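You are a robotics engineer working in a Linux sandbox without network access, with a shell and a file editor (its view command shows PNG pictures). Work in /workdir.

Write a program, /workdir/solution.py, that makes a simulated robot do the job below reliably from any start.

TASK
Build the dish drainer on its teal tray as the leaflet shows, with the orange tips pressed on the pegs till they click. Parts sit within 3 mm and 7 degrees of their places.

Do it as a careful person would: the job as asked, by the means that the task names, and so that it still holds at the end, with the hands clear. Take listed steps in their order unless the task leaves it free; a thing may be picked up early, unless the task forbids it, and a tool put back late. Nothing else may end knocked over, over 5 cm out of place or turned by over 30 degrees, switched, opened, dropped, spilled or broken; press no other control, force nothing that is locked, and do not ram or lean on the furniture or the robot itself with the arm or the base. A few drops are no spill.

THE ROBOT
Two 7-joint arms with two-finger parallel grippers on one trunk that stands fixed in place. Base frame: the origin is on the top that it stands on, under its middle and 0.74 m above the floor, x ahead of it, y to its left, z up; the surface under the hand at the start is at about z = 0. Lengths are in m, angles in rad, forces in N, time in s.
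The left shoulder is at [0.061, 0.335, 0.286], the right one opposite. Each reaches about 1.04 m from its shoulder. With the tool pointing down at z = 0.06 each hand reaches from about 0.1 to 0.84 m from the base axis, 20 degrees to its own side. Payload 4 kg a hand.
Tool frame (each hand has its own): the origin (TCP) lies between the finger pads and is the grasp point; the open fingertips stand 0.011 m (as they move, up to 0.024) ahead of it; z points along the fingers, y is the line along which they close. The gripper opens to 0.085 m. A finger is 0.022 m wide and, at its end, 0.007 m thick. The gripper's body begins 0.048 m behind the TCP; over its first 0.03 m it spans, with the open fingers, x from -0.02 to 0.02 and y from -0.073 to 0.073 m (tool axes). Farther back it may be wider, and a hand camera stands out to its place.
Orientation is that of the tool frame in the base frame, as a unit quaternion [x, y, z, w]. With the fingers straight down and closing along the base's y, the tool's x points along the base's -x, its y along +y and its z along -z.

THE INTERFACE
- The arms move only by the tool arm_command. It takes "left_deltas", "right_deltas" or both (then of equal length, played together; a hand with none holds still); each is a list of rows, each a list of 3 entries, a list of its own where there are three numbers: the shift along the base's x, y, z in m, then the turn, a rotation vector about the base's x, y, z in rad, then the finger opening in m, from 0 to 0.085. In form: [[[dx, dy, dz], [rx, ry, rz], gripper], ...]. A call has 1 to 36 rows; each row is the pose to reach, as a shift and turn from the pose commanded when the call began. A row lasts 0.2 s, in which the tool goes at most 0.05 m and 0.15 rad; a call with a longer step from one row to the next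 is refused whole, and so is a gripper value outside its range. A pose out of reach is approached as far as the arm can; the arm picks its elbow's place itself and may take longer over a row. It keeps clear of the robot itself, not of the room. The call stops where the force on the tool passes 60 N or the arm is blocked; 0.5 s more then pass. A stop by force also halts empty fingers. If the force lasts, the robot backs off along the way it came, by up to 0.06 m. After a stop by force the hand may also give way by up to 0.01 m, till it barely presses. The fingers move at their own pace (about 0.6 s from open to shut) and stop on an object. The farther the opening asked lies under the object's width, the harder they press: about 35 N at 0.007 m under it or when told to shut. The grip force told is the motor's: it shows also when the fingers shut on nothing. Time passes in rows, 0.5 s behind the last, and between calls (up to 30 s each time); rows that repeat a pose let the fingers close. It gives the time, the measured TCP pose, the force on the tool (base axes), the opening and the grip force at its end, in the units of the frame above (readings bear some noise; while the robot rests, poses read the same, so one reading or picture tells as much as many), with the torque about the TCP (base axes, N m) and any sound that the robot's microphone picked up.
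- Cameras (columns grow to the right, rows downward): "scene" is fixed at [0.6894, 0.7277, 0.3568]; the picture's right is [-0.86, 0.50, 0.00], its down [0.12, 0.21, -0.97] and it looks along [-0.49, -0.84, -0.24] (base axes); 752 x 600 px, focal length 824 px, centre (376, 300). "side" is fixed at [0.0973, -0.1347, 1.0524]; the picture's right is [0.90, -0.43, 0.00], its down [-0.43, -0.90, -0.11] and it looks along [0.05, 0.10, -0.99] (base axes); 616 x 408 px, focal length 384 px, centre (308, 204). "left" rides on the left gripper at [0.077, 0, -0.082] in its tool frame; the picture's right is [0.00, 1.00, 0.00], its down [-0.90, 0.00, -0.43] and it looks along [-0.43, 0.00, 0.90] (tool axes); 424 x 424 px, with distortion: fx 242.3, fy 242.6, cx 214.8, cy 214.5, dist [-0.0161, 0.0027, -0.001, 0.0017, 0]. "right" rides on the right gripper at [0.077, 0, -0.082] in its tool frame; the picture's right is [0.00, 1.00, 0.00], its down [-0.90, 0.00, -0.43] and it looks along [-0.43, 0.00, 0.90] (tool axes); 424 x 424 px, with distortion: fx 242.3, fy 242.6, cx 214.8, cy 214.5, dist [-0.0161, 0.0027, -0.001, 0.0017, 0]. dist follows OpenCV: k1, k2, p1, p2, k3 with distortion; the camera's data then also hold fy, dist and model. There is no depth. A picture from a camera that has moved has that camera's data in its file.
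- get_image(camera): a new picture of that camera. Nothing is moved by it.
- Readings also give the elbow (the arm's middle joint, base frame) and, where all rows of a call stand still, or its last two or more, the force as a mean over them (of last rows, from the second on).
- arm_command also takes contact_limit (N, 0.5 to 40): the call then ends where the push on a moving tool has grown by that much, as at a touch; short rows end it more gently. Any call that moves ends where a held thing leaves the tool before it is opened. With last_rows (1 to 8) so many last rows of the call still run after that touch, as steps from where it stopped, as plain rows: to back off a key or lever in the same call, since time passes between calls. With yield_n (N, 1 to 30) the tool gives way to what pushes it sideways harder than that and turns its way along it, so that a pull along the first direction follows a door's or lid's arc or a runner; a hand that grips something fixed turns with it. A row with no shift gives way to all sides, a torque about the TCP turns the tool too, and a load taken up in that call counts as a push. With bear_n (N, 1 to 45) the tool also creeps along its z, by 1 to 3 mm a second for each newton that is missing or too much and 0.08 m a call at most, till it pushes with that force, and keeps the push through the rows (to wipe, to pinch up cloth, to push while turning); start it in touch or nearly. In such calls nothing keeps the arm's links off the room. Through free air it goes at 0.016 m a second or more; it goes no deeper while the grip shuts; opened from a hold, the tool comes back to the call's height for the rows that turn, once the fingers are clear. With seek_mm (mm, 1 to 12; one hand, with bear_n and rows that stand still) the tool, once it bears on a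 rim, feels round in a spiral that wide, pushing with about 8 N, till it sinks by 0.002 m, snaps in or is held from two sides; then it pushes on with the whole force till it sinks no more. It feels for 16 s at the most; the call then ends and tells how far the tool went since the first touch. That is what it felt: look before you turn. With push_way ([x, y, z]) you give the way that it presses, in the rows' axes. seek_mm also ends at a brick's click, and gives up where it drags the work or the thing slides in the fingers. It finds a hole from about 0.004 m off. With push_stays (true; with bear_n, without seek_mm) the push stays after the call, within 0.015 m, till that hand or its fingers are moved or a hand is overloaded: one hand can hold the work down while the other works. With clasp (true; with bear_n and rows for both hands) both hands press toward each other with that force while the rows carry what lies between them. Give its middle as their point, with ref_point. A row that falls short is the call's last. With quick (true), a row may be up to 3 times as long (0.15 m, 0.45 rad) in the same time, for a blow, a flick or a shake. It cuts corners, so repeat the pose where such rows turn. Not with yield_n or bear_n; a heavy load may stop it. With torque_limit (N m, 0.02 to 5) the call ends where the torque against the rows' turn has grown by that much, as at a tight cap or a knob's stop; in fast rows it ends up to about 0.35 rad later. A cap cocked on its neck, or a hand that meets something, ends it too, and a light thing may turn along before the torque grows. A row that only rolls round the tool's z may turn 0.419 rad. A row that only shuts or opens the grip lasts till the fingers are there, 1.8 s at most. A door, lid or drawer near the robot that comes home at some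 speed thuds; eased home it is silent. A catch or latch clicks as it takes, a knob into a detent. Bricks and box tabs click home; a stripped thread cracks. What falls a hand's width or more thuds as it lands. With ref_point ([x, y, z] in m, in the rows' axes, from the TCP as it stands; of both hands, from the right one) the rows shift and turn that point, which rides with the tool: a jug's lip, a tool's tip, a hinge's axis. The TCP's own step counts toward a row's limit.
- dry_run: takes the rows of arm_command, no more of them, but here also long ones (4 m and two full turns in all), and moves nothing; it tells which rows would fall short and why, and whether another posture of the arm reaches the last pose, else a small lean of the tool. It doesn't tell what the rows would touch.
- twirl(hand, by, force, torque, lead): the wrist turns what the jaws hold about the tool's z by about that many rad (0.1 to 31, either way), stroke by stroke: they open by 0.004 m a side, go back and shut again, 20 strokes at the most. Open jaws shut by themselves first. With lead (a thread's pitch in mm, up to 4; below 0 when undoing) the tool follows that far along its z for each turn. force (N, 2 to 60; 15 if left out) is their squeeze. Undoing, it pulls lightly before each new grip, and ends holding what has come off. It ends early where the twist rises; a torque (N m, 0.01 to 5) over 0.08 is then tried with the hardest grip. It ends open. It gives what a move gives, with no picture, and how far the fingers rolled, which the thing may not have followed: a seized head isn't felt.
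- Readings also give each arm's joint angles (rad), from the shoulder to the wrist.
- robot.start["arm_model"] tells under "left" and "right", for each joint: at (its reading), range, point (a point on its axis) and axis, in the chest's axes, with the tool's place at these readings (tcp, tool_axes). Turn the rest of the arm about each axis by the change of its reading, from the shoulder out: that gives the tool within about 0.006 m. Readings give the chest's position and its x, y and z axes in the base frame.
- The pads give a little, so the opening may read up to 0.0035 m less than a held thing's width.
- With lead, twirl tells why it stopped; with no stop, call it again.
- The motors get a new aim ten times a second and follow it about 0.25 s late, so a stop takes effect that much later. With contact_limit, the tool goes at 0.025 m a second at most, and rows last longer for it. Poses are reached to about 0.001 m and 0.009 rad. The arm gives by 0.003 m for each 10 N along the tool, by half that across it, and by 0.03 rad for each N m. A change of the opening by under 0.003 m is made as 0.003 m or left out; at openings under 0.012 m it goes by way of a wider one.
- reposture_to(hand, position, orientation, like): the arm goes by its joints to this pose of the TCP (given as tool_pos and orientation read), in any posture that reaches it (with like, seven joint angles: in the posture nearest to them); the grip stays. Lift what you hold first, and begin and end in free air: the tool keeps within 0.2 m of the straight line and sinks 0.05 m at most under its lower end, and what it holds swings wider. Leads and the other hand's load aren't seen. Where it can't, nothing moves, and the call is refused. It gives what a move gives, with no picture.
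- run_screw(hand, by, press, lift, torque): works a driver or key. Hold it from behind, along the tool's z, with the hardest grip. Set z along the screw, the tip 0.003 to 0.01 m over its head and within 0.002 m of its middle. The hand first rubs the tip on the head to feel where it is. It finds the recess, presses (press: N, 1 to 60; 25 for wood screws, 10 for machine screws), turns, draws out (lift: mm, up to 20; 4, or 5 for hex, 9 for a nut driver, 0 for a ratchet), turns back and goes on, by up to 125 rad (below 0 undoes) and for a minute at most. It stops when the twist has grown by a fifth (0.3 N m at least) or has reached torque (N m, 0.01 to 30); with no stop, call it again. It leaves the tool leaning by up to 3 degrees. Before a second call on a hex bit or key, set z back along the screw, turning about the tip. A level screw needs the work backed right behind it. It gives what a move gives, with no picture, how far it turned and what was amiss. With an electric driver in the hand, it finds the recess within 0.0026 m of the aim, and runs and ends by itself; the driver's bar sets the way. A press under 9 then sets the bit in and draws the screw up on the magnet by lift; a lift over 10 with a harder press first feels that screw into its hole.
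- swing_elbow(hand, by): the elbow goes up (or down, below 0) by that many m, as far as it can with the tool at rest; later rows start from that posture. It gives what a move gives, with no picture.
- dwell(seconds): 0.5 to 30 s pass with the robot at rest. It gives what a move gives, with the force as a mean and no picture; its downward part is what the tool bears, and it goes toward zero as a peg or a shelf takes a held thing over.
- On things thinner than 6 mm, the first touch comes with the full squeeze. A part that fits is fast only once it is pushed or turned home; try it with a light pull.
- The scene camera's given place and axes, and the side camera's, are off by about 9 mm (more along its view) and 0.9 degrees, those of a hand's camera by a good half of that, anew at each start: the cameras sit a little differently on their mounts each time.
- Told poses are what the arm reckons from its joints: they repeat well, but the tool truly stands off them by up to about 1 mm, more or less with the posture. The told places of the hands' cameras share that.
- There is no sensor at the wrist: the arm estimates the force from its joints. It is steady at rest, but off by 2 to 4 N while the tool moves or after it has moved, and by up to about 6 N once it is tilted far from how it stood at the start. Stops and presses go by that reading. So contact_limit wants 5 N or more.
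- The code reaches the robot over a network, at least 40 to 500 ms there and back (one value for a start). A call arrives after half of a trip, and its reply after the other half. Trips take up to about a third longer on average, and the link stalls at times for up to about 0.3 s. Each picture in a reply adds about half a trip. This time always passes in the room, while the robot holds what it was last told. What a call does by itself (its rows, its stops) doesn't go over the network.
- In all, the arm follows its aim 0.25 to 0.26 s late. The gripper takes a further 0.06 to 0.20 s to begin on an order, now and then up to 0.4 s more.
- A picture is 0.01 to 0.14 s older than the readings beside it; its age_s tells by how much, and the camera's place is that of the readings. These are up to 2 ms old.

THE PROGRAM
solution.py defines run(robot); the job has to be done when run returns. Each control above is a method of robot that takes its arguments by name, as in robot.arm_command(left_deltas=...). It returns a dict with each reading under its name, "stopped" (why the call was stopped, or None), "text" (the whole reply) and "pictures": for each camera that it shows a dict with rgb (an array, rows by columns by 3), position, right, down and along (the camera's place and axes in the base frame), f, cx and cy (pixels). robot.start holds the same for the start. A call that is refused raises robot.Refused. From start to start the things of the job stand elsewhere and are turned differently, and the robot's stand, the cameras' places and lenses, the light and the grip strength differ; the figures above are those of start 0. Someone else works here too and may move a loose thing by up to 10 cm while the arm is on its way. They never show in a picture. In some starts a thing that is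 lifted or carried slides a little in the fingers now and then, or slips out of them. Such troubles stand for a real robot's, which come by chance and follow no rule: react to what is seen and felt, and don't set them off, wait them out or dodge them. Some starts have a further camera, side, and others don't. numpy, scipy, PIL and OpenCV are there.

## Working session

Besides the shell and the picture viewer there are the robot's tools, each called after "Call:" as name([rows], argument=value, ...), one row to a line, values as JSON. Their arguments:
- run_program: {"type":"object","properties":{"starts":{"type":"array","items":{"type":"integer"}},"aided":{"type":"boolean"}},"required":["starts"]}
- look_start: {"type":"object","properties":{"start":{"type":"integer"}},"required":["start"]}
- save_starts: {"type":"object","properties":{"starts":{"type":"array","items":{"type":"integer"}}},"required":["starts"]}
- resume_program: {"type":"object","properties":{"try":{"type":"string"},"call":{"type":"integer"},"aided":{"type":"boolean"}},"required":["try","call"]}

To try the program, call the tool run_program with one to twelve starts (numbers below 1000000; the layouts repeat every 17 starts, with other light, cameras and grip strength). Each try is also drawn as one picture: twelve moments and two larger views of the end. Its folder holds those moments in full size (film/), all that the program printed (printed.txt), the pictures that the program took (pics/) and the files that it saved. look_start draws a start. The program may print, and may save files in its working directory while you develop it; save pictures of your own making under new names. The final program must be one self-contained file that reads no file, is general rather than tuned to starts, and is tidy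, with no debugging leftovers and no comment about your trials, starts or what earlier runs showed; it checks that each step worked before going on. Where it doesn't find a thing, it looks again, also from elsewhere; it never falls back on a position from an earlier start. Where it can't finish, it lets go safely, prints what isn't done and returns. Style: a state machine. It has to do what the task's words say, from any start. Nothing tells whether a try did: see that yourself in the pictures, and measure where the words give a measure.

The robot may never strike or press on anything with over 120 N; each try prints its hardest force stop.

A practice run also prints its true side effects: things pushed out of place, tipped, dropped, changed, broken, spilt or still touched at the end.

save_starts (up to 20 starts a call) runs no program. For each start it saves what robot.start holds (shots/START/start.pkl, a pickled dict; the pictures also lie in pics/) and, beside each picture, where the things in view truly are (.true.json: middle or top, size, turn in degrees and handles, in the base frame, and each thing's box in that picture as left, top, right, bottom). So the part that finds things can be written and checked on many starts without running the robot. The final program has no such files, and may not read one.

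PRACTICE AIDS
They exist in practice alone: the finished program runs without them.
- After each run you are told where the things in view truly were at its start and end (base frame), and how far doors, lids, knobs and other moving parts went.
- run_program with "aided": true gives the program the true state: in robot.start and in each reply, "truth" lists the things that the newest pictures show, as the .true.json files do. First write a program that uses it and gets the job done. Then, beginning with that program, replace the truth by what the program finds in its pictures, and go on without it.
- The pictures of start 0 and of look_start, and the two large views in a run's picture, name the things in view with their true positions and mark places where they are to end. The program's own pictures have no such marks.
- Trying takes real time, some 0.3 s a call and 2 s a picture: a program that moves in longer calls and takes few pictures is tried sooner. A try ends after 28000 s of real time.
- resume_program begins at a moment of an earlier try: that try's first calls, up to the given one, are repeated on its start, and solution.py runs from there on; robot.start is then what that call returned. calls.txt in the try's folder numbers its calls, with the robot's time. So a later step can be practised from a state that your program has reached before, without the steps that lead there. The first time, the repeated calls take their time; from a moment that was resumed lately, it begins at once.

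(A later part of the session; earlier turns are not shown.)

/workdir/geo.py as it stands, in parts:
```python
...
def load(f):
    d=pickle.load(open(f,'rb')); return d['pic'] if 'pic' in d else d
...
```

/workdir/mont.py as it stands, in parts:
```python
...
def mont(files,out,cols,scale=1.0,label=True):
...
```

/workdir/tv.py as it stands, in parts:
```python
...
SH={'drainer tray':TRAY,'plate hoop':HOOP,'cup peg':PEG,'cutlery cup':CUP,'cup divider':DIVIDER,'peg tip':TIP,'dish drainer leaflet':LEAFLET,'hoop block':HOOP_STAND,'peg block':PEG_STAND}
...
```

```bash
cd /workdir && cat src/e_plan.py; cat build.sh dev.py exp1.py
```

```text
# ---------------------------------------------------------------- things, and what the leaflet asks for

@dataclass(frozen=True)
class Grip:
    """A way to pinch a part (mm, degrees): the point, the yaws of the jaws and the width there."""
    point: tuple
    yaws: tuple
    width: float
    bites: tuple  # how far the fingertips may reach past the point, best first
    cost: float = 0.0


@dataclass(frozen=True)
class Kind:
    """How a shape is looked for and handled."""
    mark: tuple  # a point (mm) of the shape, its colour and the size of that patch
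    turns: int  # in so many equal turns about its z it looks the same
    grips: tuple = ()
    falls: tuple = ()  # how else it may come to lie, as (axis, degrees)


ALL_ROUND = tuple(range(0, 360, 15))
ON_ITS_SIDE = (("y", 90), ("y", -90))
KINDS = {
    TRAY: Kind(((0, 0, 18), TEAL, 200), 1),
    HOOP_STAND: Kind(((20, 0, 92), GREY, 25), 2),
    PEG_STAND: Kind(((0, 66, 92), YELLOW, 25), 1),
    HOOP: Kind(((0, 0, 84.5), GREY, 25), 2, falls=ON_ITS_SIDE[:1], grips=(
        Grip((0, 0, 84.5), (90, 270), 13, (12, 8)),
        Grip((0, 40, 58), (0, 180), 8, (6, 0, -4, -7), 3), Grip((0, -40, 58), (0, 180), 8, (6, 0, -4, -7), 3))),
    CUP: Kind(((0, 0, 60), GREY, 60), 2, falls=(("y", 90), ("x", 90), ("x", 180)), grips=(
        Grip((0, 0, 62), (90, 270), 54, (12,)), Grip((0, 0, 62), (0, 180), 68, (12,), 0.3))),
    DIVIDER: Kind(((0, 0, 85), YELLOW, 25), 2, falls=(("x", 90),), grips=(
        Grip((0, 0, 86), (0, 180), 12, (7,)), Grip((0, 0, 86), (90, 270), 28, (3, -1, -4), 3))),
    PEG: Kind(((0, 0, 52), WOOD, 20), 24, falls=ON_ITS_SIDE[:1], grips=(
        Grip((0, 0, 82), ALL_ROUND, 12, (12, 6, 0, -4)),)),
    TIP: Kind(((0, 0, 9), ORANGE, 19), 24, falls=(("y", 90), ("y", 180)), grips=(
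        Grip((0, 0, 8), ALL_ROUND, 19, (5.5, 4, 2.5, 1, -0.5, -2)),)),
}


@dataclass(eq=False)
class Body:
    """A thing on the table. It moves with its host; without a pose it is missing."""
    shape: Shape
    pose: np.ndarray = None
    host: "Body" = None
    last_seen: np.ndarray = None


@dataclass(eq=False)
class Slot:
    """Where a part belongs: its seat on the part in another slot, and how deep it goes in."""
    name: str
    shape: Shape
    base: "Slot" = None
    seat: np.ndarray = None
    depth: float = 0.0
    part: Body = None
    attempts: int = 0


def leaflet_slots():
    """The leaflet's steps in their order, the tray first."""
    tray = Slot("tray", TRAY)
    hoops = [Slot(f"hoop {i + 1}", HOOP, tray, shift(x * MM, 0, 14 * MM), 16 * MM) for i, x in enumerate(HOOP_SOCKETS)]
    cup = Slot("cutlery cup", CUP, tray, shift(RECESS[0] * MM, RECESS[1] * MM, 14 * MM), 12 * MM)
    divider = Slot("divider", DIVIDER, cup, shift(z=4 * MM), 74 * MM)
    pegs = [Slot(f"peg {i + 1}", PEG, tray, shift(x * MM, y * MM, 14 * MM), 20 * MM) for i, (x, y) in enumerate(PEG_SOCKETS)]
    tips = [Slot(f"tip {i + 1}", TIP, peg, shift(z=94.5 * MM), 10.5 * MM) for i, peg in enumerate(pegs)]
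    return [tray, *hoops, cup, divider, *pegs, *tips]


def fixed_solids():
    """The robot's own camera post and the feet of its arms."""
    robot = Shape("robot", DARK)
    robot.rod((0, 0, 0), (0, 0, 90), 48)
    robot.block((-80, -28, 70), (72, 28, 125))
    robot.rod((0, 0, 100), (-150, 0, 800), 25)
    for side in (-1, 1):
        robot.rod((60, side * 330, 0), (60, side * 330, 350), 55)
    return robot.solids


ROBOT_SOLIDS = fixed_solids()


# ---------------------------------------------------------------- planning

CRUISE = 0.14  # what travels stays over this height, above every part
FINGER_PLAY = 14 * MM  # the jaws open this much wider than a part
LEANS = np.radians([0, 8, 16, 23, 30, 37, 45, 53, 60, -10, -20, -30, -40, -50, -60])


@functools.lru_cache(maxsize=None)
def hand_skin(opening_mm):
    return (hand_solids(opening_mm) + CAMERA_SOLIDS).skin(7 * MM)


def clearance(points, poses, obstacles):
    """The least distance from the obstacles of points that ride through the poses."""
    least = 1.0
    for pose in poses:
        world = moved(pose, points)
        low = world[world[:, 2] < 0.13]
        near = obstacles.near(pose[:3, 3], 0.3)
        tall = near.poses[:, 2, 3] + near.halves.max(1) > 0.125
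        least = min(least, Solids(near.poses[tall], near.halves[tall], near.rounds[tall]).distance(world).min(),
                    near.near(pose[:3, 3], 0.16).distance(low).min(initial=1.0))
    return least


def lifted(pose, points, level=CRUISE):
    """The pose raised till the points that ride on it are all over a level."""
    return shift(z=max(0.0, level - moved(pose, points)[:, 2].min())) @ pose


def route(hand, start, goal, points, obstacles):
    """Row poses up, across and down that keep the riding points clear, or None."""
    for level in np.arange(CRUISE, 0.45, 0.04):
        up, over = lifted(start, points, level), lifted(goal, points, level)
        across = sweep(hand, up, over)
        floor = min(0.025, clearance(points, [up], obstacles), clearance(points, [over], obstacles)) - MM
        if (clearance(points, across, obstacles) > floor
                and moved(np.array(across or [up]), points)[..., 2].min() > CRUISE - 0.008):
            legs = [straight(start, up), across, straight(over, goal)]
            return [pose for leg in legs if leg and gap(leg[0], leg[-1])[0] + len(leg) > 0 for pose in leg + leg[-1:]]
    return None


def reach_cost(hand, tools):
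    """How awkward the tool poses are for an arm; infinite where it can't take them."""
    room = joint_room(hand, tools)
    beyond = np.maximum(tools[..., 1, 3] * (-1 if hand == "left" else 1) - 0.1, 0)
    return np.where(room < 0, np.inf, 6 * np.maximum(0.14 - room, 0) + 10 * beyond)


def room_cost(tool, opening, width, obstacles):
    """How tight it is for the hand to come straight down to a pose and work its jaws there."""
    wide, shut = hand_skin(round(opening / MM)), hand_skin(round(width / MM))
    if moved(tool, shut)[:, 2].min() < 2 * MM:
        return np.inf
    gap_left = clearance(wide, shift(z=np.array([0, 0.015, 0.04, 0.09])) @ tool, obstacles)
    return np.inf if gap_left < 1.5 * MM else 2.5 * max(1 - gap_left / 0.012, 0) ** 2 + max(1 - gap_left / 0.03, 0) / 3


@dataclass
class Plan:
    """One part's way: the tool's pose on the part, and the turn that the part gets in its seat."""
    hand: str
    part: Body
    grasp: np.ndarray
    spin: np.ndarray
    width: float
    cost: float

    @property
    def opening(self):
        return min(self.width + FINGER_PLAY, 0.085)


def grasps_of(shape):
    """Every tool pose on a shape, with its width and its cost."""
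    for grip in KINDS[shape].grips:
        yaw, lean, bite = grid(np.radians(grip.yaws), LEANS, np.array(grip.bites) * MM)
        poses = (shift(*np.multiply(grip.point, MM)) @ turn("z", yaw) @ turn("y", -lean) @ TOOL_DOWN
                 @ shift(z=bite - fingertip(grip.width * MM)))
        costs = grip.cost + np.abs(lean) * np.where(lean < 0, 6, 1.6) + (bite.max() - bite) * 80
        yield from zip(poses, np.full(len(poses), grip.width * MM), costs)


def plans_for(part, seat, obstacles, hand_costs, held=None):
    """Ways to bring a part to a seat, best first. With `held` (grasp, width) it is in the hand already."""
    grasps, widths, costs = map(np.array, zip(*([(*held, 0.0)] if held else grasps_of(part.shape))))
    spins = turn("z", np.linspace(0, 2 * math.pi, KINDS[part.shape].turns, endpoint=False))
    picks, puts = part.pose @ grasps, (seat @ spins)[None] @ grasps[:, None]
    options = []
    for hand, hand_cost in hand_costs.items():
        taking = 0 if held else reach_cost(hand, picks) + reach_cost(hand, shift(z=0.12) @ picks) / 2
        taking += 0 if held else np.where(np.abs(picks[:, 2, 1]) > 0.35, np.inf, 3 * np.abs(picks[:, 2, 1]))
        travel = np.abs(posture_for(hand, puts) - posture_for(hand, picks)[:, None]).sum(-1)
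        total = ((hand_cost + costs + taking)[:, None] + 0.06 * travel
                 + reach_cost(hand, puts) + reach_cost(hand, shift(z=0.12) @ puts) / 2)
        options += [(total[g, s], hand, g, s) for g, s in zip(*np.nonzero(np.isfinite(total)))]
    known = {}

    def room(tool, width):
        key = (np.round(tool, 4) + 0.0).tobytes()
        if key not in known:
            known[key] = room_cost(tool, min(width + FINGER_PLAY, 0.085), width, obstacles)
        return known[key]

    waiting = []
    for cost, hand, g, s in sorted(options, key=lambda option: option[0]):
        while waiting and waiting[0].cost <= cost:
            yield waiting.pop(0)
        cost += 0 if held else room(picks[g], widths[g])
        if np.isfinite(cost) and np.isfinite(room(puts[g, s], widths[g])):
            waiting.append(Plan(hand, part, grasps[g], spins[s], widths[g], cost + room(puts[g, s], widths[g])))
            waiting.sort(key=lambda plan: plan.cost)
    yield from waiting


def looking_at(target, distance, yaw, slant):
    """Tool poses whose camera sees a point from a distance, `slant` off the vertical, above the fingers."""
    camera = (shift(*target) @ turn("z", yaw) @ turn("y", -slant) @ shift(z=distance) @ turn("y", -0.15)
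              @ TOOL_DOWN @ turn("z", 90 * DEG))
    return camera @ inverse(CAMERA_ON_TOOL)


def parking(hand):
    side = 1 if hand == "left" else -1
    return shift(0.27, side * 0.56, 0.32) @ turn("z", -side * 100 * DEG) @ TOOL_DOWN
cd /workdir; cat src/*.py > core.py
import pickle
def look_from(target,dist,yaw,elev,off=0.15):
    cam=shift(*target)@turn('z',yaw)@turn('y',-elev)@shift(z=dist)@turn('y',-off)@TOOL_DOWN@turn('z',90*DEG)
    return cam@inverse(CAMERA_ON_TOOL)
class Dev:
    def __init__(s,robot):
        s.r=robot; s.g={h:0.085 for h in HANDS}; s.read(robot.start); s.cmd=dict(s.T)
    def read(s,o):
        s.o=o; s.T={h:frame(o[h+'_tool_pos'],Rotation.from_quat(o[h+'_orientation']).as_matrix()) for h in HANDS}
        x=[l for l in o['text'].split('\n') if not l.startswith(('left','right','chest','clock'))]
        x=[l for l in x if 'changed by as much' not in l]
        if x: print('   !!',o['clock'],x)
        ex={k:v for k,v in o.items() if not k.startswith(('left','right','chest','clock','text','pictures','stopped','truth','arm_model'))}
        if ex: print('   ex',ex)
    def home(s,h,T):
        s.read(s.r.reposture_to(hand=h,position=T[:3,3].tolist(),orientation=Rotation.from_matrix(T[:3,:3]).as_quat().tolist(),like=joint_angles(h,posture_for(h,T)))); s.cmd[h]=T
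    def play(s,h,poses,g=None,**kw):
        if g is not None: s.g[h]=g
        for k in range(0,len(poses),20):
            part=poses[k:k+20]; D=[difference(p,s.cmd[h]) for p in part]
            o=s.r.arm_command(**{h+'_deltas':[[d[:3].tolist(),d[3:].tolist(),s.g[h]] for d in D]},**kw); s.read(o)
            a,b=gap(s.T[h],part[-1]); s.cmd[h]=part[-1]
            if o['stopped'] or a>0.004 or b>0.03:
                if not kw: print('   short',h,a,b,o[h+'_joint angles'])
                s.cmd[h]=s.T[h]; return False
        return True
    def line(s,h,T,g=None,hold=0,stride=0.03,**kw): return s.play(h,straight(s.cmd[h],T,stride)+[T]*hold,g,**kw)
    def go(s,h,T,z=0.2,hold=2):
        up=lambda P: shift(z=max(0,z-P[2,3]))@P
        a,b=up(s.cmd[h]),up(T)
        return s.play(h,straight(s.cmd[h],a)+[a]+sweep(h,a,b)+[b]+straight(b,T)+[T]*hold)
    def snap(s,h,name):
        o=s.r.get_image(camera=h); pic=o['pictures'][h]
        pickle.dump({'pic':pic,'truth':o.get('truth'),'T':s.T,'o':{k:v for k,v in s.o.items() if k!='pictures'}},open(name+'.pkl','wb'))
        cv2.imwrite(name+'.png',pic['rgb'][...,::-1]); return o
def park(h): 
    k=1 if h=='left' else -1
    return shift(0.27,k*0.58,0.3)@turn('z',-k*100*DEG)@TOOL_DOWN
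def tipoff(w): return 0.011+math.sqrt(0.057**2-(0.0371-(0.085-w)/2)**2)-0.0433
def run(robot):
    np.set_printoptions(suppress=True,precision=1,linewidth=200)
    D=Dev(robot); K={}
    def note(truth):
        new={}
        for t in truth: new.setdefault(t['name'],[]).append(t)
        for n,l in new.items():
            old=K.get(n,[])
            for t in l:
                if len(old)<{'plate hoop':4,'cup peg':3,'peg tip':3}.get(n,1) and all(np.linalg.norm(np.subtract(o['centre'],t['centre']))>0.005 for o in old): old.append(t)
            K[n]=old
    note(robot.start['truth'])
    def foot(t): return shift(t['centre'][0],t['centre'][1],t['foot_top_z'][0])@turn('z',t['yaw']*DEG)
    def see(h,name,tag):
        o=D.snap(h,tag); return [t for t in o['truth'] if t['name']==name],o['truth']
    for h in HANDS: D.home(h,park(h))
    tray=foot(K['drainer tray'][0])
    def st(h,tag): print('   ',tag,'t',D.o['clock'],'pos',D.T[h][:3,3]*1000,'F',D.o[h+'_force'],'w',round(D.o[h+'_width']*1000,1),'gf',D.o[h+'_finger_force'],D.o['stopped'])
    jobs=[]
    for i,x in enumerate([-108.5,-76.5,-44.5,-12.5]): jobs.append(('plate hoop',i,(x,0),[90,270],84.5+10,0.030,0.013,30))
    jobs.append(('cutlery cup',0,(97,25.5),[90,270],68,0.08,0.054,26))
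    jobs.append(('cup divider',0,(97,25.5),[0,180],86+14,0.035,0.012,92))
    for i,p in enumerate([(36,42),(96,-42),(36,-42)]): jobs.append(('cup peg',i,p,range(0,360,30),88,0.035,0.012,34))
    for i,p in enumerate([(36,42),(96,-42),(36,-42)]): jobs.append(('peg tip',i,p,range(0,360,30),26,0.04,0.019,119))
    last=None
    for n,(name,i,xy,yaws,gz,wo,wc,ztop) in enumerate(jobs):
      try:
       for _ in [0]:
        t=K[name][i]; P=foot(t); tag=f'{n:02d}'
        best=None
        for h in HANDS:
            for y in yaws:
                G=shift(z=gz*MM)@turn('z',y*DEG)@TOOL_DOWN
                for s in ([0,180] if len(yaws)==2 else range(0,360,90)):
                    Q=tray@shift(xy[0]*MM,xy[1]*MM,ztop*MM)@turn('z',s*DEG)
                    r=min(joint_room(h,P@G),joint_room(h,Q@G),joint_room(h,shift(z=0.13)@P@G),0.3)-0.02*np.abs(posture_for(h,P@G)-posture_for(h,Q@G)).sum()
                    r-=0.4*(P[1,3]*(1 if h=='right' else -1)>0)
                    if name=='cup peg': r-=abs(math.sin(y*DEG))*0.0+ (0.5 if y not in (90,270) else 0)
                    if best is None or r>best[0]: best=(r,h,G,s)
        r,h,G,s=best
        print('==',name,i,h,round(r,2),t)
        if last and last!=h: D.go(last,park(last),z=0.25,hold=0)
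        last=h
        D.g[h]=wo
        D.go(h,shift(z=0.06)@P@G,z=0.24)
        l,_=see(h,name,tag+'a')
        for u in _:
            if u['name']=='drainer tray': tray=foot(u)
        if l:
            t2=min(l,key=lambda u:np.linalg.norm(np.subtract(u['centre'],t['centre'])))
            if np.linalg.norm(np.subtract(t2['centre'],t['centre']))>0.002: print('  MOVED',t2); P=foot(t2); D.go(h,shift(z=0.06)@P@G,z=0.15)
        D.line(h,P@G,hold=1); st(h,'down')
        D.play(h,[P@G]*2,g=max(0,wc-0.01)); st(h,'shut'); see(h,name,tag+'b')
        D.line(h,shift(z=0.03)@P@G,stride=0.01); st(h,'up')
        zc=0.135+gz*MM
        Q=tray@shift(xy[0]*MM,xy[1]*MM,ztop*MM)@turn('z',s*DEG)
        D.go(h,shift(z=0.01)@Q@G,z=max(zc,0.2)); st(h,'over')
        l,all_=see(h,name,tag+'c')
        if name=='peg tip':
            u=min([u for u in all_ if u['name']=='cup peg'],key=lambda u:np.linalg.norm(np.subtract(u['centre'],Q[:3,3]))); print('    peg',u)
            c=np.array(u['centre']); f=(tray@shift(xy[0]*MM,xy[1]*MM,0))[:3,3]; top=c+(c-f)*1.2*(u['tilt']>0); xy=(inverse(tray)@shift(*top))[:2,3]*1000; print(xy)
        for u in all_:
            if u['name']=='drainer tray': tray=foot(u)
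        Q=tray@shift(xy[0]*MM,xy[1]*MM,ztop*MM)@turn('z',s*DEG)
        if l:
            u=min(l,key=lambda u:np.linalg.norm(np.subtract(u['centre'],Q[:3,3]+[0,0,0.04]))); print('    held',u,'want',Q[:3,3]*1000,'tray',tray[:3,3]*1000)
        for k in range(2):
            e=difference(shift(z=0.003)@Q@G,D.T[h]) if k else difference(shift(z=0.003)@Q@G,D.cmd[h])
            D.line(h,nudged(D.cmd[h],e),hold=1)
        st(h,'aligned')
        depth={'cup divider':0.09}.get(name,0.035)
        a=D.cmd[h]
        D.line(h,shift(z=-depth)@a,stride=0.005,contact_limit=10); st(h,'insert'); print('    foot z',(D.T[h][2,3]*1000-gz).round(1))
        seat={'cup divider':18,'peg tip':108.5}.get(name,14)
        if D.T[h][2,3]*1000-gz>seat+5 and name!='peg tip':
            D.play(h,[D.cmd[h]]*2,bear_n=10,seek_mm=4); st(h,'seek'); print('    foot z',(D.T[h][2,3]*1000-gz).round(1)); D.cmd[h]=D.T[h]
            D.line(h,shift(z=-depth)@D.cmd[h],stride=0.005,contact_limit=10); st(h,'insert2'); print('    foot z',(D.T[h][2,3]*1000-gz).round(1))
        if name=='peg tip':
            see(h,name,tag+'cc')
            D.play(h,[D.cmd[h]]*5,bear_n=25); st(h,'bear'); print('    foot z',(D.T[h][2,3]*1000-gz).round(1)); D.cmd[h]=D.T[h]
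        see(h,name,tag+'d')
        D.play(h,[D.cmd[h]]*2,g=wo); D.line(h,shift(z=0.06)@D.cmd[h],hold=1); 
        l,all_=see(h,name,tag+'e')
        for u in all_:
            if u['name']=='drainer tray': tray=foot(u)
        if l:
            u=min(l,key=lambda u:np.linalg.norm(np.subtract(u['centre'],Q[:3,3]+[0,0,0.03]))); print('    END',u,'rel',(inverse(tray)@foot(u))[:3,3]*1000,'tray',tray[:3,3]*1000)
      except Exception as e:
        print('FAIL',repr(e)); D.cmd=dict(D.T)
        if last: D.line(last,shift(z=0.1)@D.cmd[last],g=0.04); D.home(last,park(last))
    D.go(last,park(last),z=0.25,hold=0)
```

```bash
cd /workdir && cat tv.py t1.py t2.py t3.py mont.py short.sh; ls runs runs/007_start0 | head -120
```

```text
from core import *
import pickle,glob,time
from mont import mont
np.set_printoptions(suppress=True,precision=2,linewidth=200)
SH={'drainer tray':TRAY,'plate hoop':HOOP,'cup peg':PEG,'cutlery cup':CUP,'cup divider':DIVIDER,'peg tip':TIP,'dish drainer leaflet':LEAFLET,'hoop block':HOOP_STAND,'peg block':PEG_STAND}
def foot(t): return shift(t['centre'][0],t['centre'][1],t['foot_top_z'][0])@turn('z',t['yaw']*DEG)
def loadv(f,mounts):
    d=pickle.load(open(f,'rb')); p=d['pic']
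    h=min(HANDS,key=lambda h:np.linalg.norm(d['T'][h][:3,3]-p['position']))
    v=View(p,mounts[h],d['o'][h+'_width']); v.h=h; v.truth=[(SH[t['name']],foot(t),t) for t in d['truth'] or [] if t['name'] in SH]; v.name=f
    return v
def others(v,me): return sum((s.solids.at(p).grown(MM) for s,p,t in v.truth if t is not me),Solids())
def draw(v,items,k=3,crop=None,reach=2):
    im=cv2.resize(np.clip(v.sharp*130,0,255).astype(np.uint8)[...,::-1],None,fx=k,fy=k,interpolation=cv2.INTER_CUBIC).copy()
    allp=[]
    for shape,pose,oth in items:
        t=trace(v,shape,pose,oth)
        if not len(t.points): continue
        px=v.project(pose,t.points); q,c=measure(t,pose,reach); allp.append(px)
        for a,b,w in zip(px,q,c):
            A=tuple(np.round(((a+0.5)*k-0.5)*16).astype(int)); B=tuple(np.round(((b+0.5)*k-0.5)*16).astype(int))
            if w>0.3: cv2.line(im,A,B,(0,0,255),1,cv2.LINE_AA,4)
            cv2.circle(im,A,16,(0,255,0) if w>0.3 else (255,0,255),-1,cv2.LINE_AA,4)
    if crop and allp:
        c=(allp[0].min(0)+allp[0].max(0))/2*k; x,y=np.clip(c-crop/2,0,424*k-crop).astype(int); im=im[y:y+crop,x:x+crop]
    return im
def show(d): return np.r_[d[:3]/MM,d[3:6]/DEG,d[6:]*100]
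from tv import *
M={h:Mount() for h in HANDS}
print(np.load('runs/005_start6/cal.npy'))
for h in HANDS:
    V=[loadv(f,M) for f in sorted(glob.glob(f'runs/005_start6/{h}_tray_*.pkl'))]
    P=V[0].truth[0][1]; t=time.time(); F=calibrate(TRAY,P,V); print(h,show(M[h].error),show(difference(F.pose,P)),F.quality,time.time()-t)
    for v in V: f=fit(TRAY,F.pose,[v],Solids(),spread_of((3,3,1),(.25,.25,2))); print('   ',show(difference(f.pose,F.pose)),round(f.quality,2),round(f.shown))
mont([draw(v,[(TRAY,F.pose,Solids())],crop=900) for v in V[:2]],'v/m1.png',2)
from tv import *
import sys
def runcal(run):
    M={h:Mount() for h in HANDS}
    V={f.split('/')[-1][:-4]:loadv(f,M) for f in sorted(glob.glob(f'runs/{run}/[01]*.pkl'))}
    # joint calibration with per-view true tray poses
    for h in HANDS:
        vs=[(v,[x for x in v.truth if x[0] is TRAY]) for v in V.values() if v.h==h]; vs=[(v,x[0]) for v,x in vs if x]
        fs=[fit(TRAY,x[1],[v],others(v,x[2]),spread_of((7,7,6),(1,1,2))) for v,x in vs]
        L=[(v,x,f) for (v,x),f in zip(vs,fs) if f.quality>0.5 and f.shown>150]
        T=[trace(v,TRAY,f.pose,others(v,x[2])) for v,x,f in L]; Q=[measure(t,f.pose,2) for t,(v,x,f) in zip(T,L)]
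        def miss(val): return np.concatenate([((t.view.project(x[1],t.points,val)-q)*t.normals).sum(1) for t,(q,c),(v,x,f) in zip(T,Q,L)])
        w=np.concatenate([c*t.weights for t,(q,c) in zip(T,Q)]); val=np.zeros(7)
        for tol in (10,2): val=solve(miss,val,np.r_[spread_of(5,.6),.008],w*0.05,tol)
        M[h].error=val; print(run,h,len(L),show(val))
    return V
if __name__=='__main__':
    V=runcal(sys.argv[1]); ims=[]
    for n in sys.argv[2:]:
        v=V[n]; k=int(n[:2]); shape=[HOOP]*4+[CUP,DIVIDER]+[PEG]*3+[TIP]*3; shape=shape[k]
        s,p,t=min([x for x in v.truth if x[0] is shape],key=lambda x:np.linalg.norm(x[1][:2,3]-v.tool[:2,3])+0.1*abs(x[2]['centre'][2]-v.tool[2,3]))
        o=others(v,t); piv=frame(v.tool[:3,3]+0.012*v.tool[:3,2],v.tool[:3,:3])
        t0=time.time(); f=fit(s,p,[v],o,spread_of((2,1,2),(3,3,1)),piv); items=[(s,f.pose,o)]
        print(n,s.name,show(difference(f.pose,p)),round(f.quality,2),round(f.shown),'tilt',t['tilt'],round(time.time()-t0,2),end=' | ')
        for s2,p2,t2 in v.truth:
            if s2 is TRAY:
                o2=others(v,t2); f2=fit(s2,p2,[v],o2,spread_of((3,3,1),(.25,.25,2))); items.append((s2,f2.pose,o2)); print(show(difference(f2.pose,p2)),round(f2.quality,2),round(f2.shown),end='')
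        print(); ims.append(draw(v,items,k=3,crop=600))
    mont(ims,'v/m1.png',3)
from tv import *
import json,sys
def layout(s):
    T={}
    for f in glob.glob(f'shots/{s}/pics/*.true.json'):
        for t in json.load(open(f))['things']:
            if t['name'] in SH: T[(t['name'],tuple(t['centre']))]=t
    B=[Body(SH[t['name']],foot(t)) for t in T.values()]
    by=lambda sh:[b for b in B if b.shape is sh]
    if not by(HOOP_STAND): P=by(HOOP)[0].pose.copy(); P[:3,3]=np.mean([b.pose[:3,3] for b in by(HOOP)],0); P[2,3]=0; B.append(Body(HOOP_STAND,P))
    if not by(PEG_STAND): B.append(Body(PEG_STAND,by(DIVIDER)[0].pose@shift(0,-.066,-.008)))
    return B
if __name__=='__main__':
  for s in map(int,sys.argv[1:]):
    B=layout(s); S=leaflet_slots(); S[0].part=[b for b in B if b.shape is TRAY][0]; last=None; out=[]; t0=time.time()
    for slot in S[1:]:
        seat=slot.base.part.pose@slot.seat; best=None
        for part in [b for b in B if b.shape is slot.shape and all(x.part is not b for x in S)]:
            obs=sum((b.shape.solids.at(b.pose) for b in B if b is not part),ROBOT_SOLIDS)
            p=next(plans_for(part,seat,obs,{h:0.4*(h!=last) for h in HANDS}),None)
            if p and (best is None or p.cost<best.cost): best=p
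        if best is None: out.append(slot.name+' NONE'); break
        out.append(f"{slot.shape.name[0]}{best.hand[0].upper()}{math.degrees(math.asin(-best.grasp[2,0])):.0f}/{best.cost:.1f}")
        best.part.pose=seat@best.spin; slot.part=best.part; last=best.hand
    print(s,' '.join(out),round(time.time()-t0,1),flush=True)
import sys,cv2,numpy as np
def mont(files,out,cols,scale=1.0,label=True):
    ims=[cv2.imread(f) if isinstance(f,str) else f for f in files]
    ims=[cv2.resize(i,None,fx=scale,fy=scale,interpolation=cv2.INTER_CUBIC if scale>1 else cv2.INTER_AREA) for i in ims]
    h=max(i.shape[0] for i in ims); w=max(i.shape[1] for i in ims)
    rows=(len(ims)+cols-1)//cols
    M=np.zeros((rows*h,cols*w,3),np.uint8)
    for k,i in enumerate(ims):
        r,c=divmod(k,cols); M[r*h:r*h+i.shape[0],c*w:c*w+i.shape[1]]=i
        if label:
            t=files[k][-28:] if isinstance(files[k],str) else str(k)
            cv2.putText(M,t,(c*w+3,r*h+14),0,0.45,(0,0,0),3);cv2.putText(M,t,(c*w+3,r*h+14),0,0.45,(0,255,255),1)
    cv2.imwrite(out,M)
if __name__=='__main__':
    mont(sys.argv[4:],sys.argv[1],int(sys.argv[2]),float(sys.argv[3]))
sed -E -e 's/: the force on the tool changed.*//' -e "s/'name': '[a-z ]*', //; s/'size': \[[^]]*\], //; s/'foot_top_z'/z/; s/'centre': //" "$@" | grep -v '^   ex' | cut -c1-330
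runs:
002_start0
003_start0
004_start0
005_start6
006_start0
007_start0
007_start1
007_start10
007_start3

runs/007_start0:
00a.pkl
00a.png
00b.pkl
00b.png
00c.pkl
00c.png
00d.pkl
00d.png
00e.pkl
00e.png
01a.pkl
01a.png
01b.pkl
01b.png
01c.pkl
01c.png
01d.pkl
01d.png
01e.pkl
01e.png
02a.pkl
02a.png
02b.pkl
02b.png
02c.pkl
02c.png
02d.pkl
02d.png
02e.pkl
02e.png
03a.pkl
03a.png
03b.pkl
03b.png
03c.pkl
03c.png
03d.pkl
03d.png
03e.pkl
03e.png
04a.pkl
04a.png
04b.pkl
04b.png
04c.pkl
04c.png
04d.pkl
04d.png
04e.pkl
04e.png
05a.pkl
05a.png
05b.pkl
05b.png
05c.pkl
05c.png
05d.pkl
05d.png
05e.pkl
05e.png
06a.pkl
06a.png
07a.pkl
07a.png
07b.pkl
07b.png
07c.pkl
07c.png
07d.pkl
07d.png
07e.pkl
07e.png
08a.pkl
08a.png
08b.pkl
08b.png
08c.pkl
08c.png
08d.pkl
08d.png
08e.pkl
08e.png
09a.pkl
09a.png
09b.pkl
09b.png
09c.pkl
09c.png
09cc.pkl
09cc.png
09d.pkl
09d.png
09e.pkl
09e.png
10a.pkl
10a.png
10b.pkl
10b.png
10c.pkl
10c.png
10cc.pkl
10cc.png
10d.pkl
10d.png
10e.pkl
10e.png
11a.pkl
11a.png
```

View /workdir/start0/pics/000_scene.png

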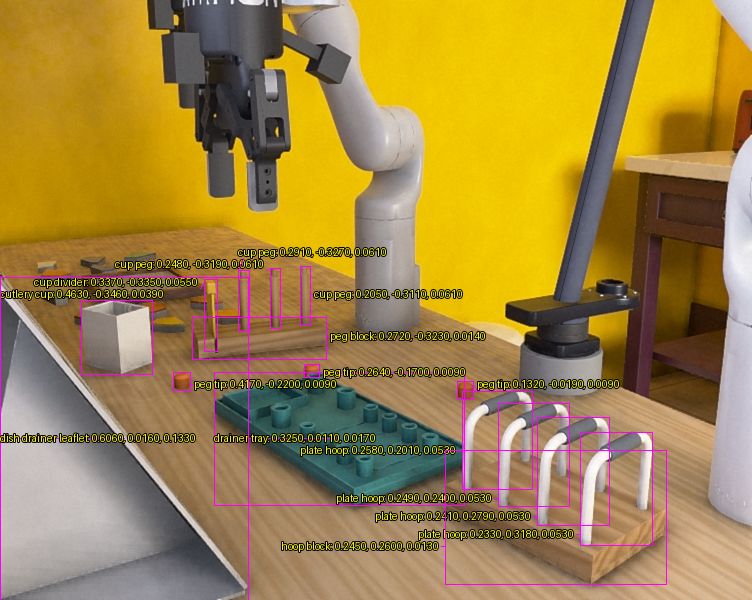

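View /workdir/start0/pics/000_side.png

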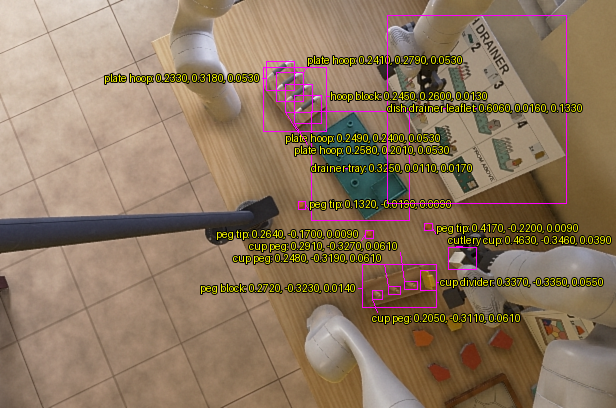

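```bash
cd /workdir && cat > t4.py <<'E'
import json,glob,collections,pickle,numpy as np
from tv import SH
for s in range(17):
    T={}
    for f in glob.glob(f'shots/{s}/pics/*.true.json'):
        for t in json.load(open(f))['things']: T[(t['name'],tuple(t['centre']))]=t
    o=[t for t in T.values() if t['name'] not in SH]
    st=pickle.load(open(f'shots/{s}/start.pkl','rb'))
    print(s,[ (t['name'][:12],t['centre'],t['size'],t['yaw']) for t in o if t['size'][2]>0.03],len(o),[ (t['centre'][:2],t['yaw']) for t in T.values() if t['name']=='dish drainer leaflet'])
print({t['name']:t['size'] for t in o})
E
python t4.py; python - <<'E'
import sys; sys.path.insert(0,'/workdir')
from mont import mont
import glob
f=[x for s in range(17) for x in glob.glob(f'/workdir/shots/{s}/pics/*side.png')]
print(f); mont(f[:9],'/workdir/v/m1.png',3,0.9)
E
```

```text
0 [] 0 [([0.606, 0.016], -89.0)]
1 [] 1 [([0.554, -0.063], -89.0)]
2 [] 0 [([0.568, 0.118], -88.0)]
3 [] 2 [([0.575, -0.016], -90.0)]
4 [] 2 [([0.547, -0.023], -85.0)]
5 [] 0 [([0.523, 0.042], -98.0)]
6 [] 1 [([0.615, -0.019], -92.0)]
7 [] 2 [([0.499, -0.008], -96.0)]
8 [] 1 [([0.514, 0.102], -93.0)]
9 [] 1 [([0.566, 0.038], -94.0)]
10 [] 1 [([0.51, -0.029], -88.0)]
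11 [] 1 [([0.586, 0.125], -95.0)]
12 [] 3 []
13 [] 1 [([0.574, 0.105], -91.0)]
14 [] 1 [([0.526, -0.049], -86.0)]
15 [] 2 [([0.626, 0.051], -92.0)]
16 [] 0 [([0.624, 0.103], -87.0)]
{}
['/workdir/shots/0/pics/000_side.png', '/workdir/shots/1/pics/000_side.png', '/workdir/shots/2/pics/000_side.png', '/workdir/shots/3/pics/000_side.png', '/workdir/shots/4/pics/000_side.png', '/workdir/shots/5/pics/000_side.png', '/workdir/shots/6/pics/000_side.png', '/workdir/shots/7/pics/000_side.png', '/workdir/shots/8/pics/000_side.png', '/workdir/shots/9/pics/000_side.png', '/workdir/shots/10/pics/000_side.png', '/workdir/shots/11/pics/000_side.png', '/workdir/shots/12/pics/000_side.png', '/workdir/shots/13/pics/000_side.png', '/workdir/shots/14/pics/000_side.png', '/workdir/shots/15/pics/000_side.png', '/workdir/shots/16/pics/000_side.png']
```

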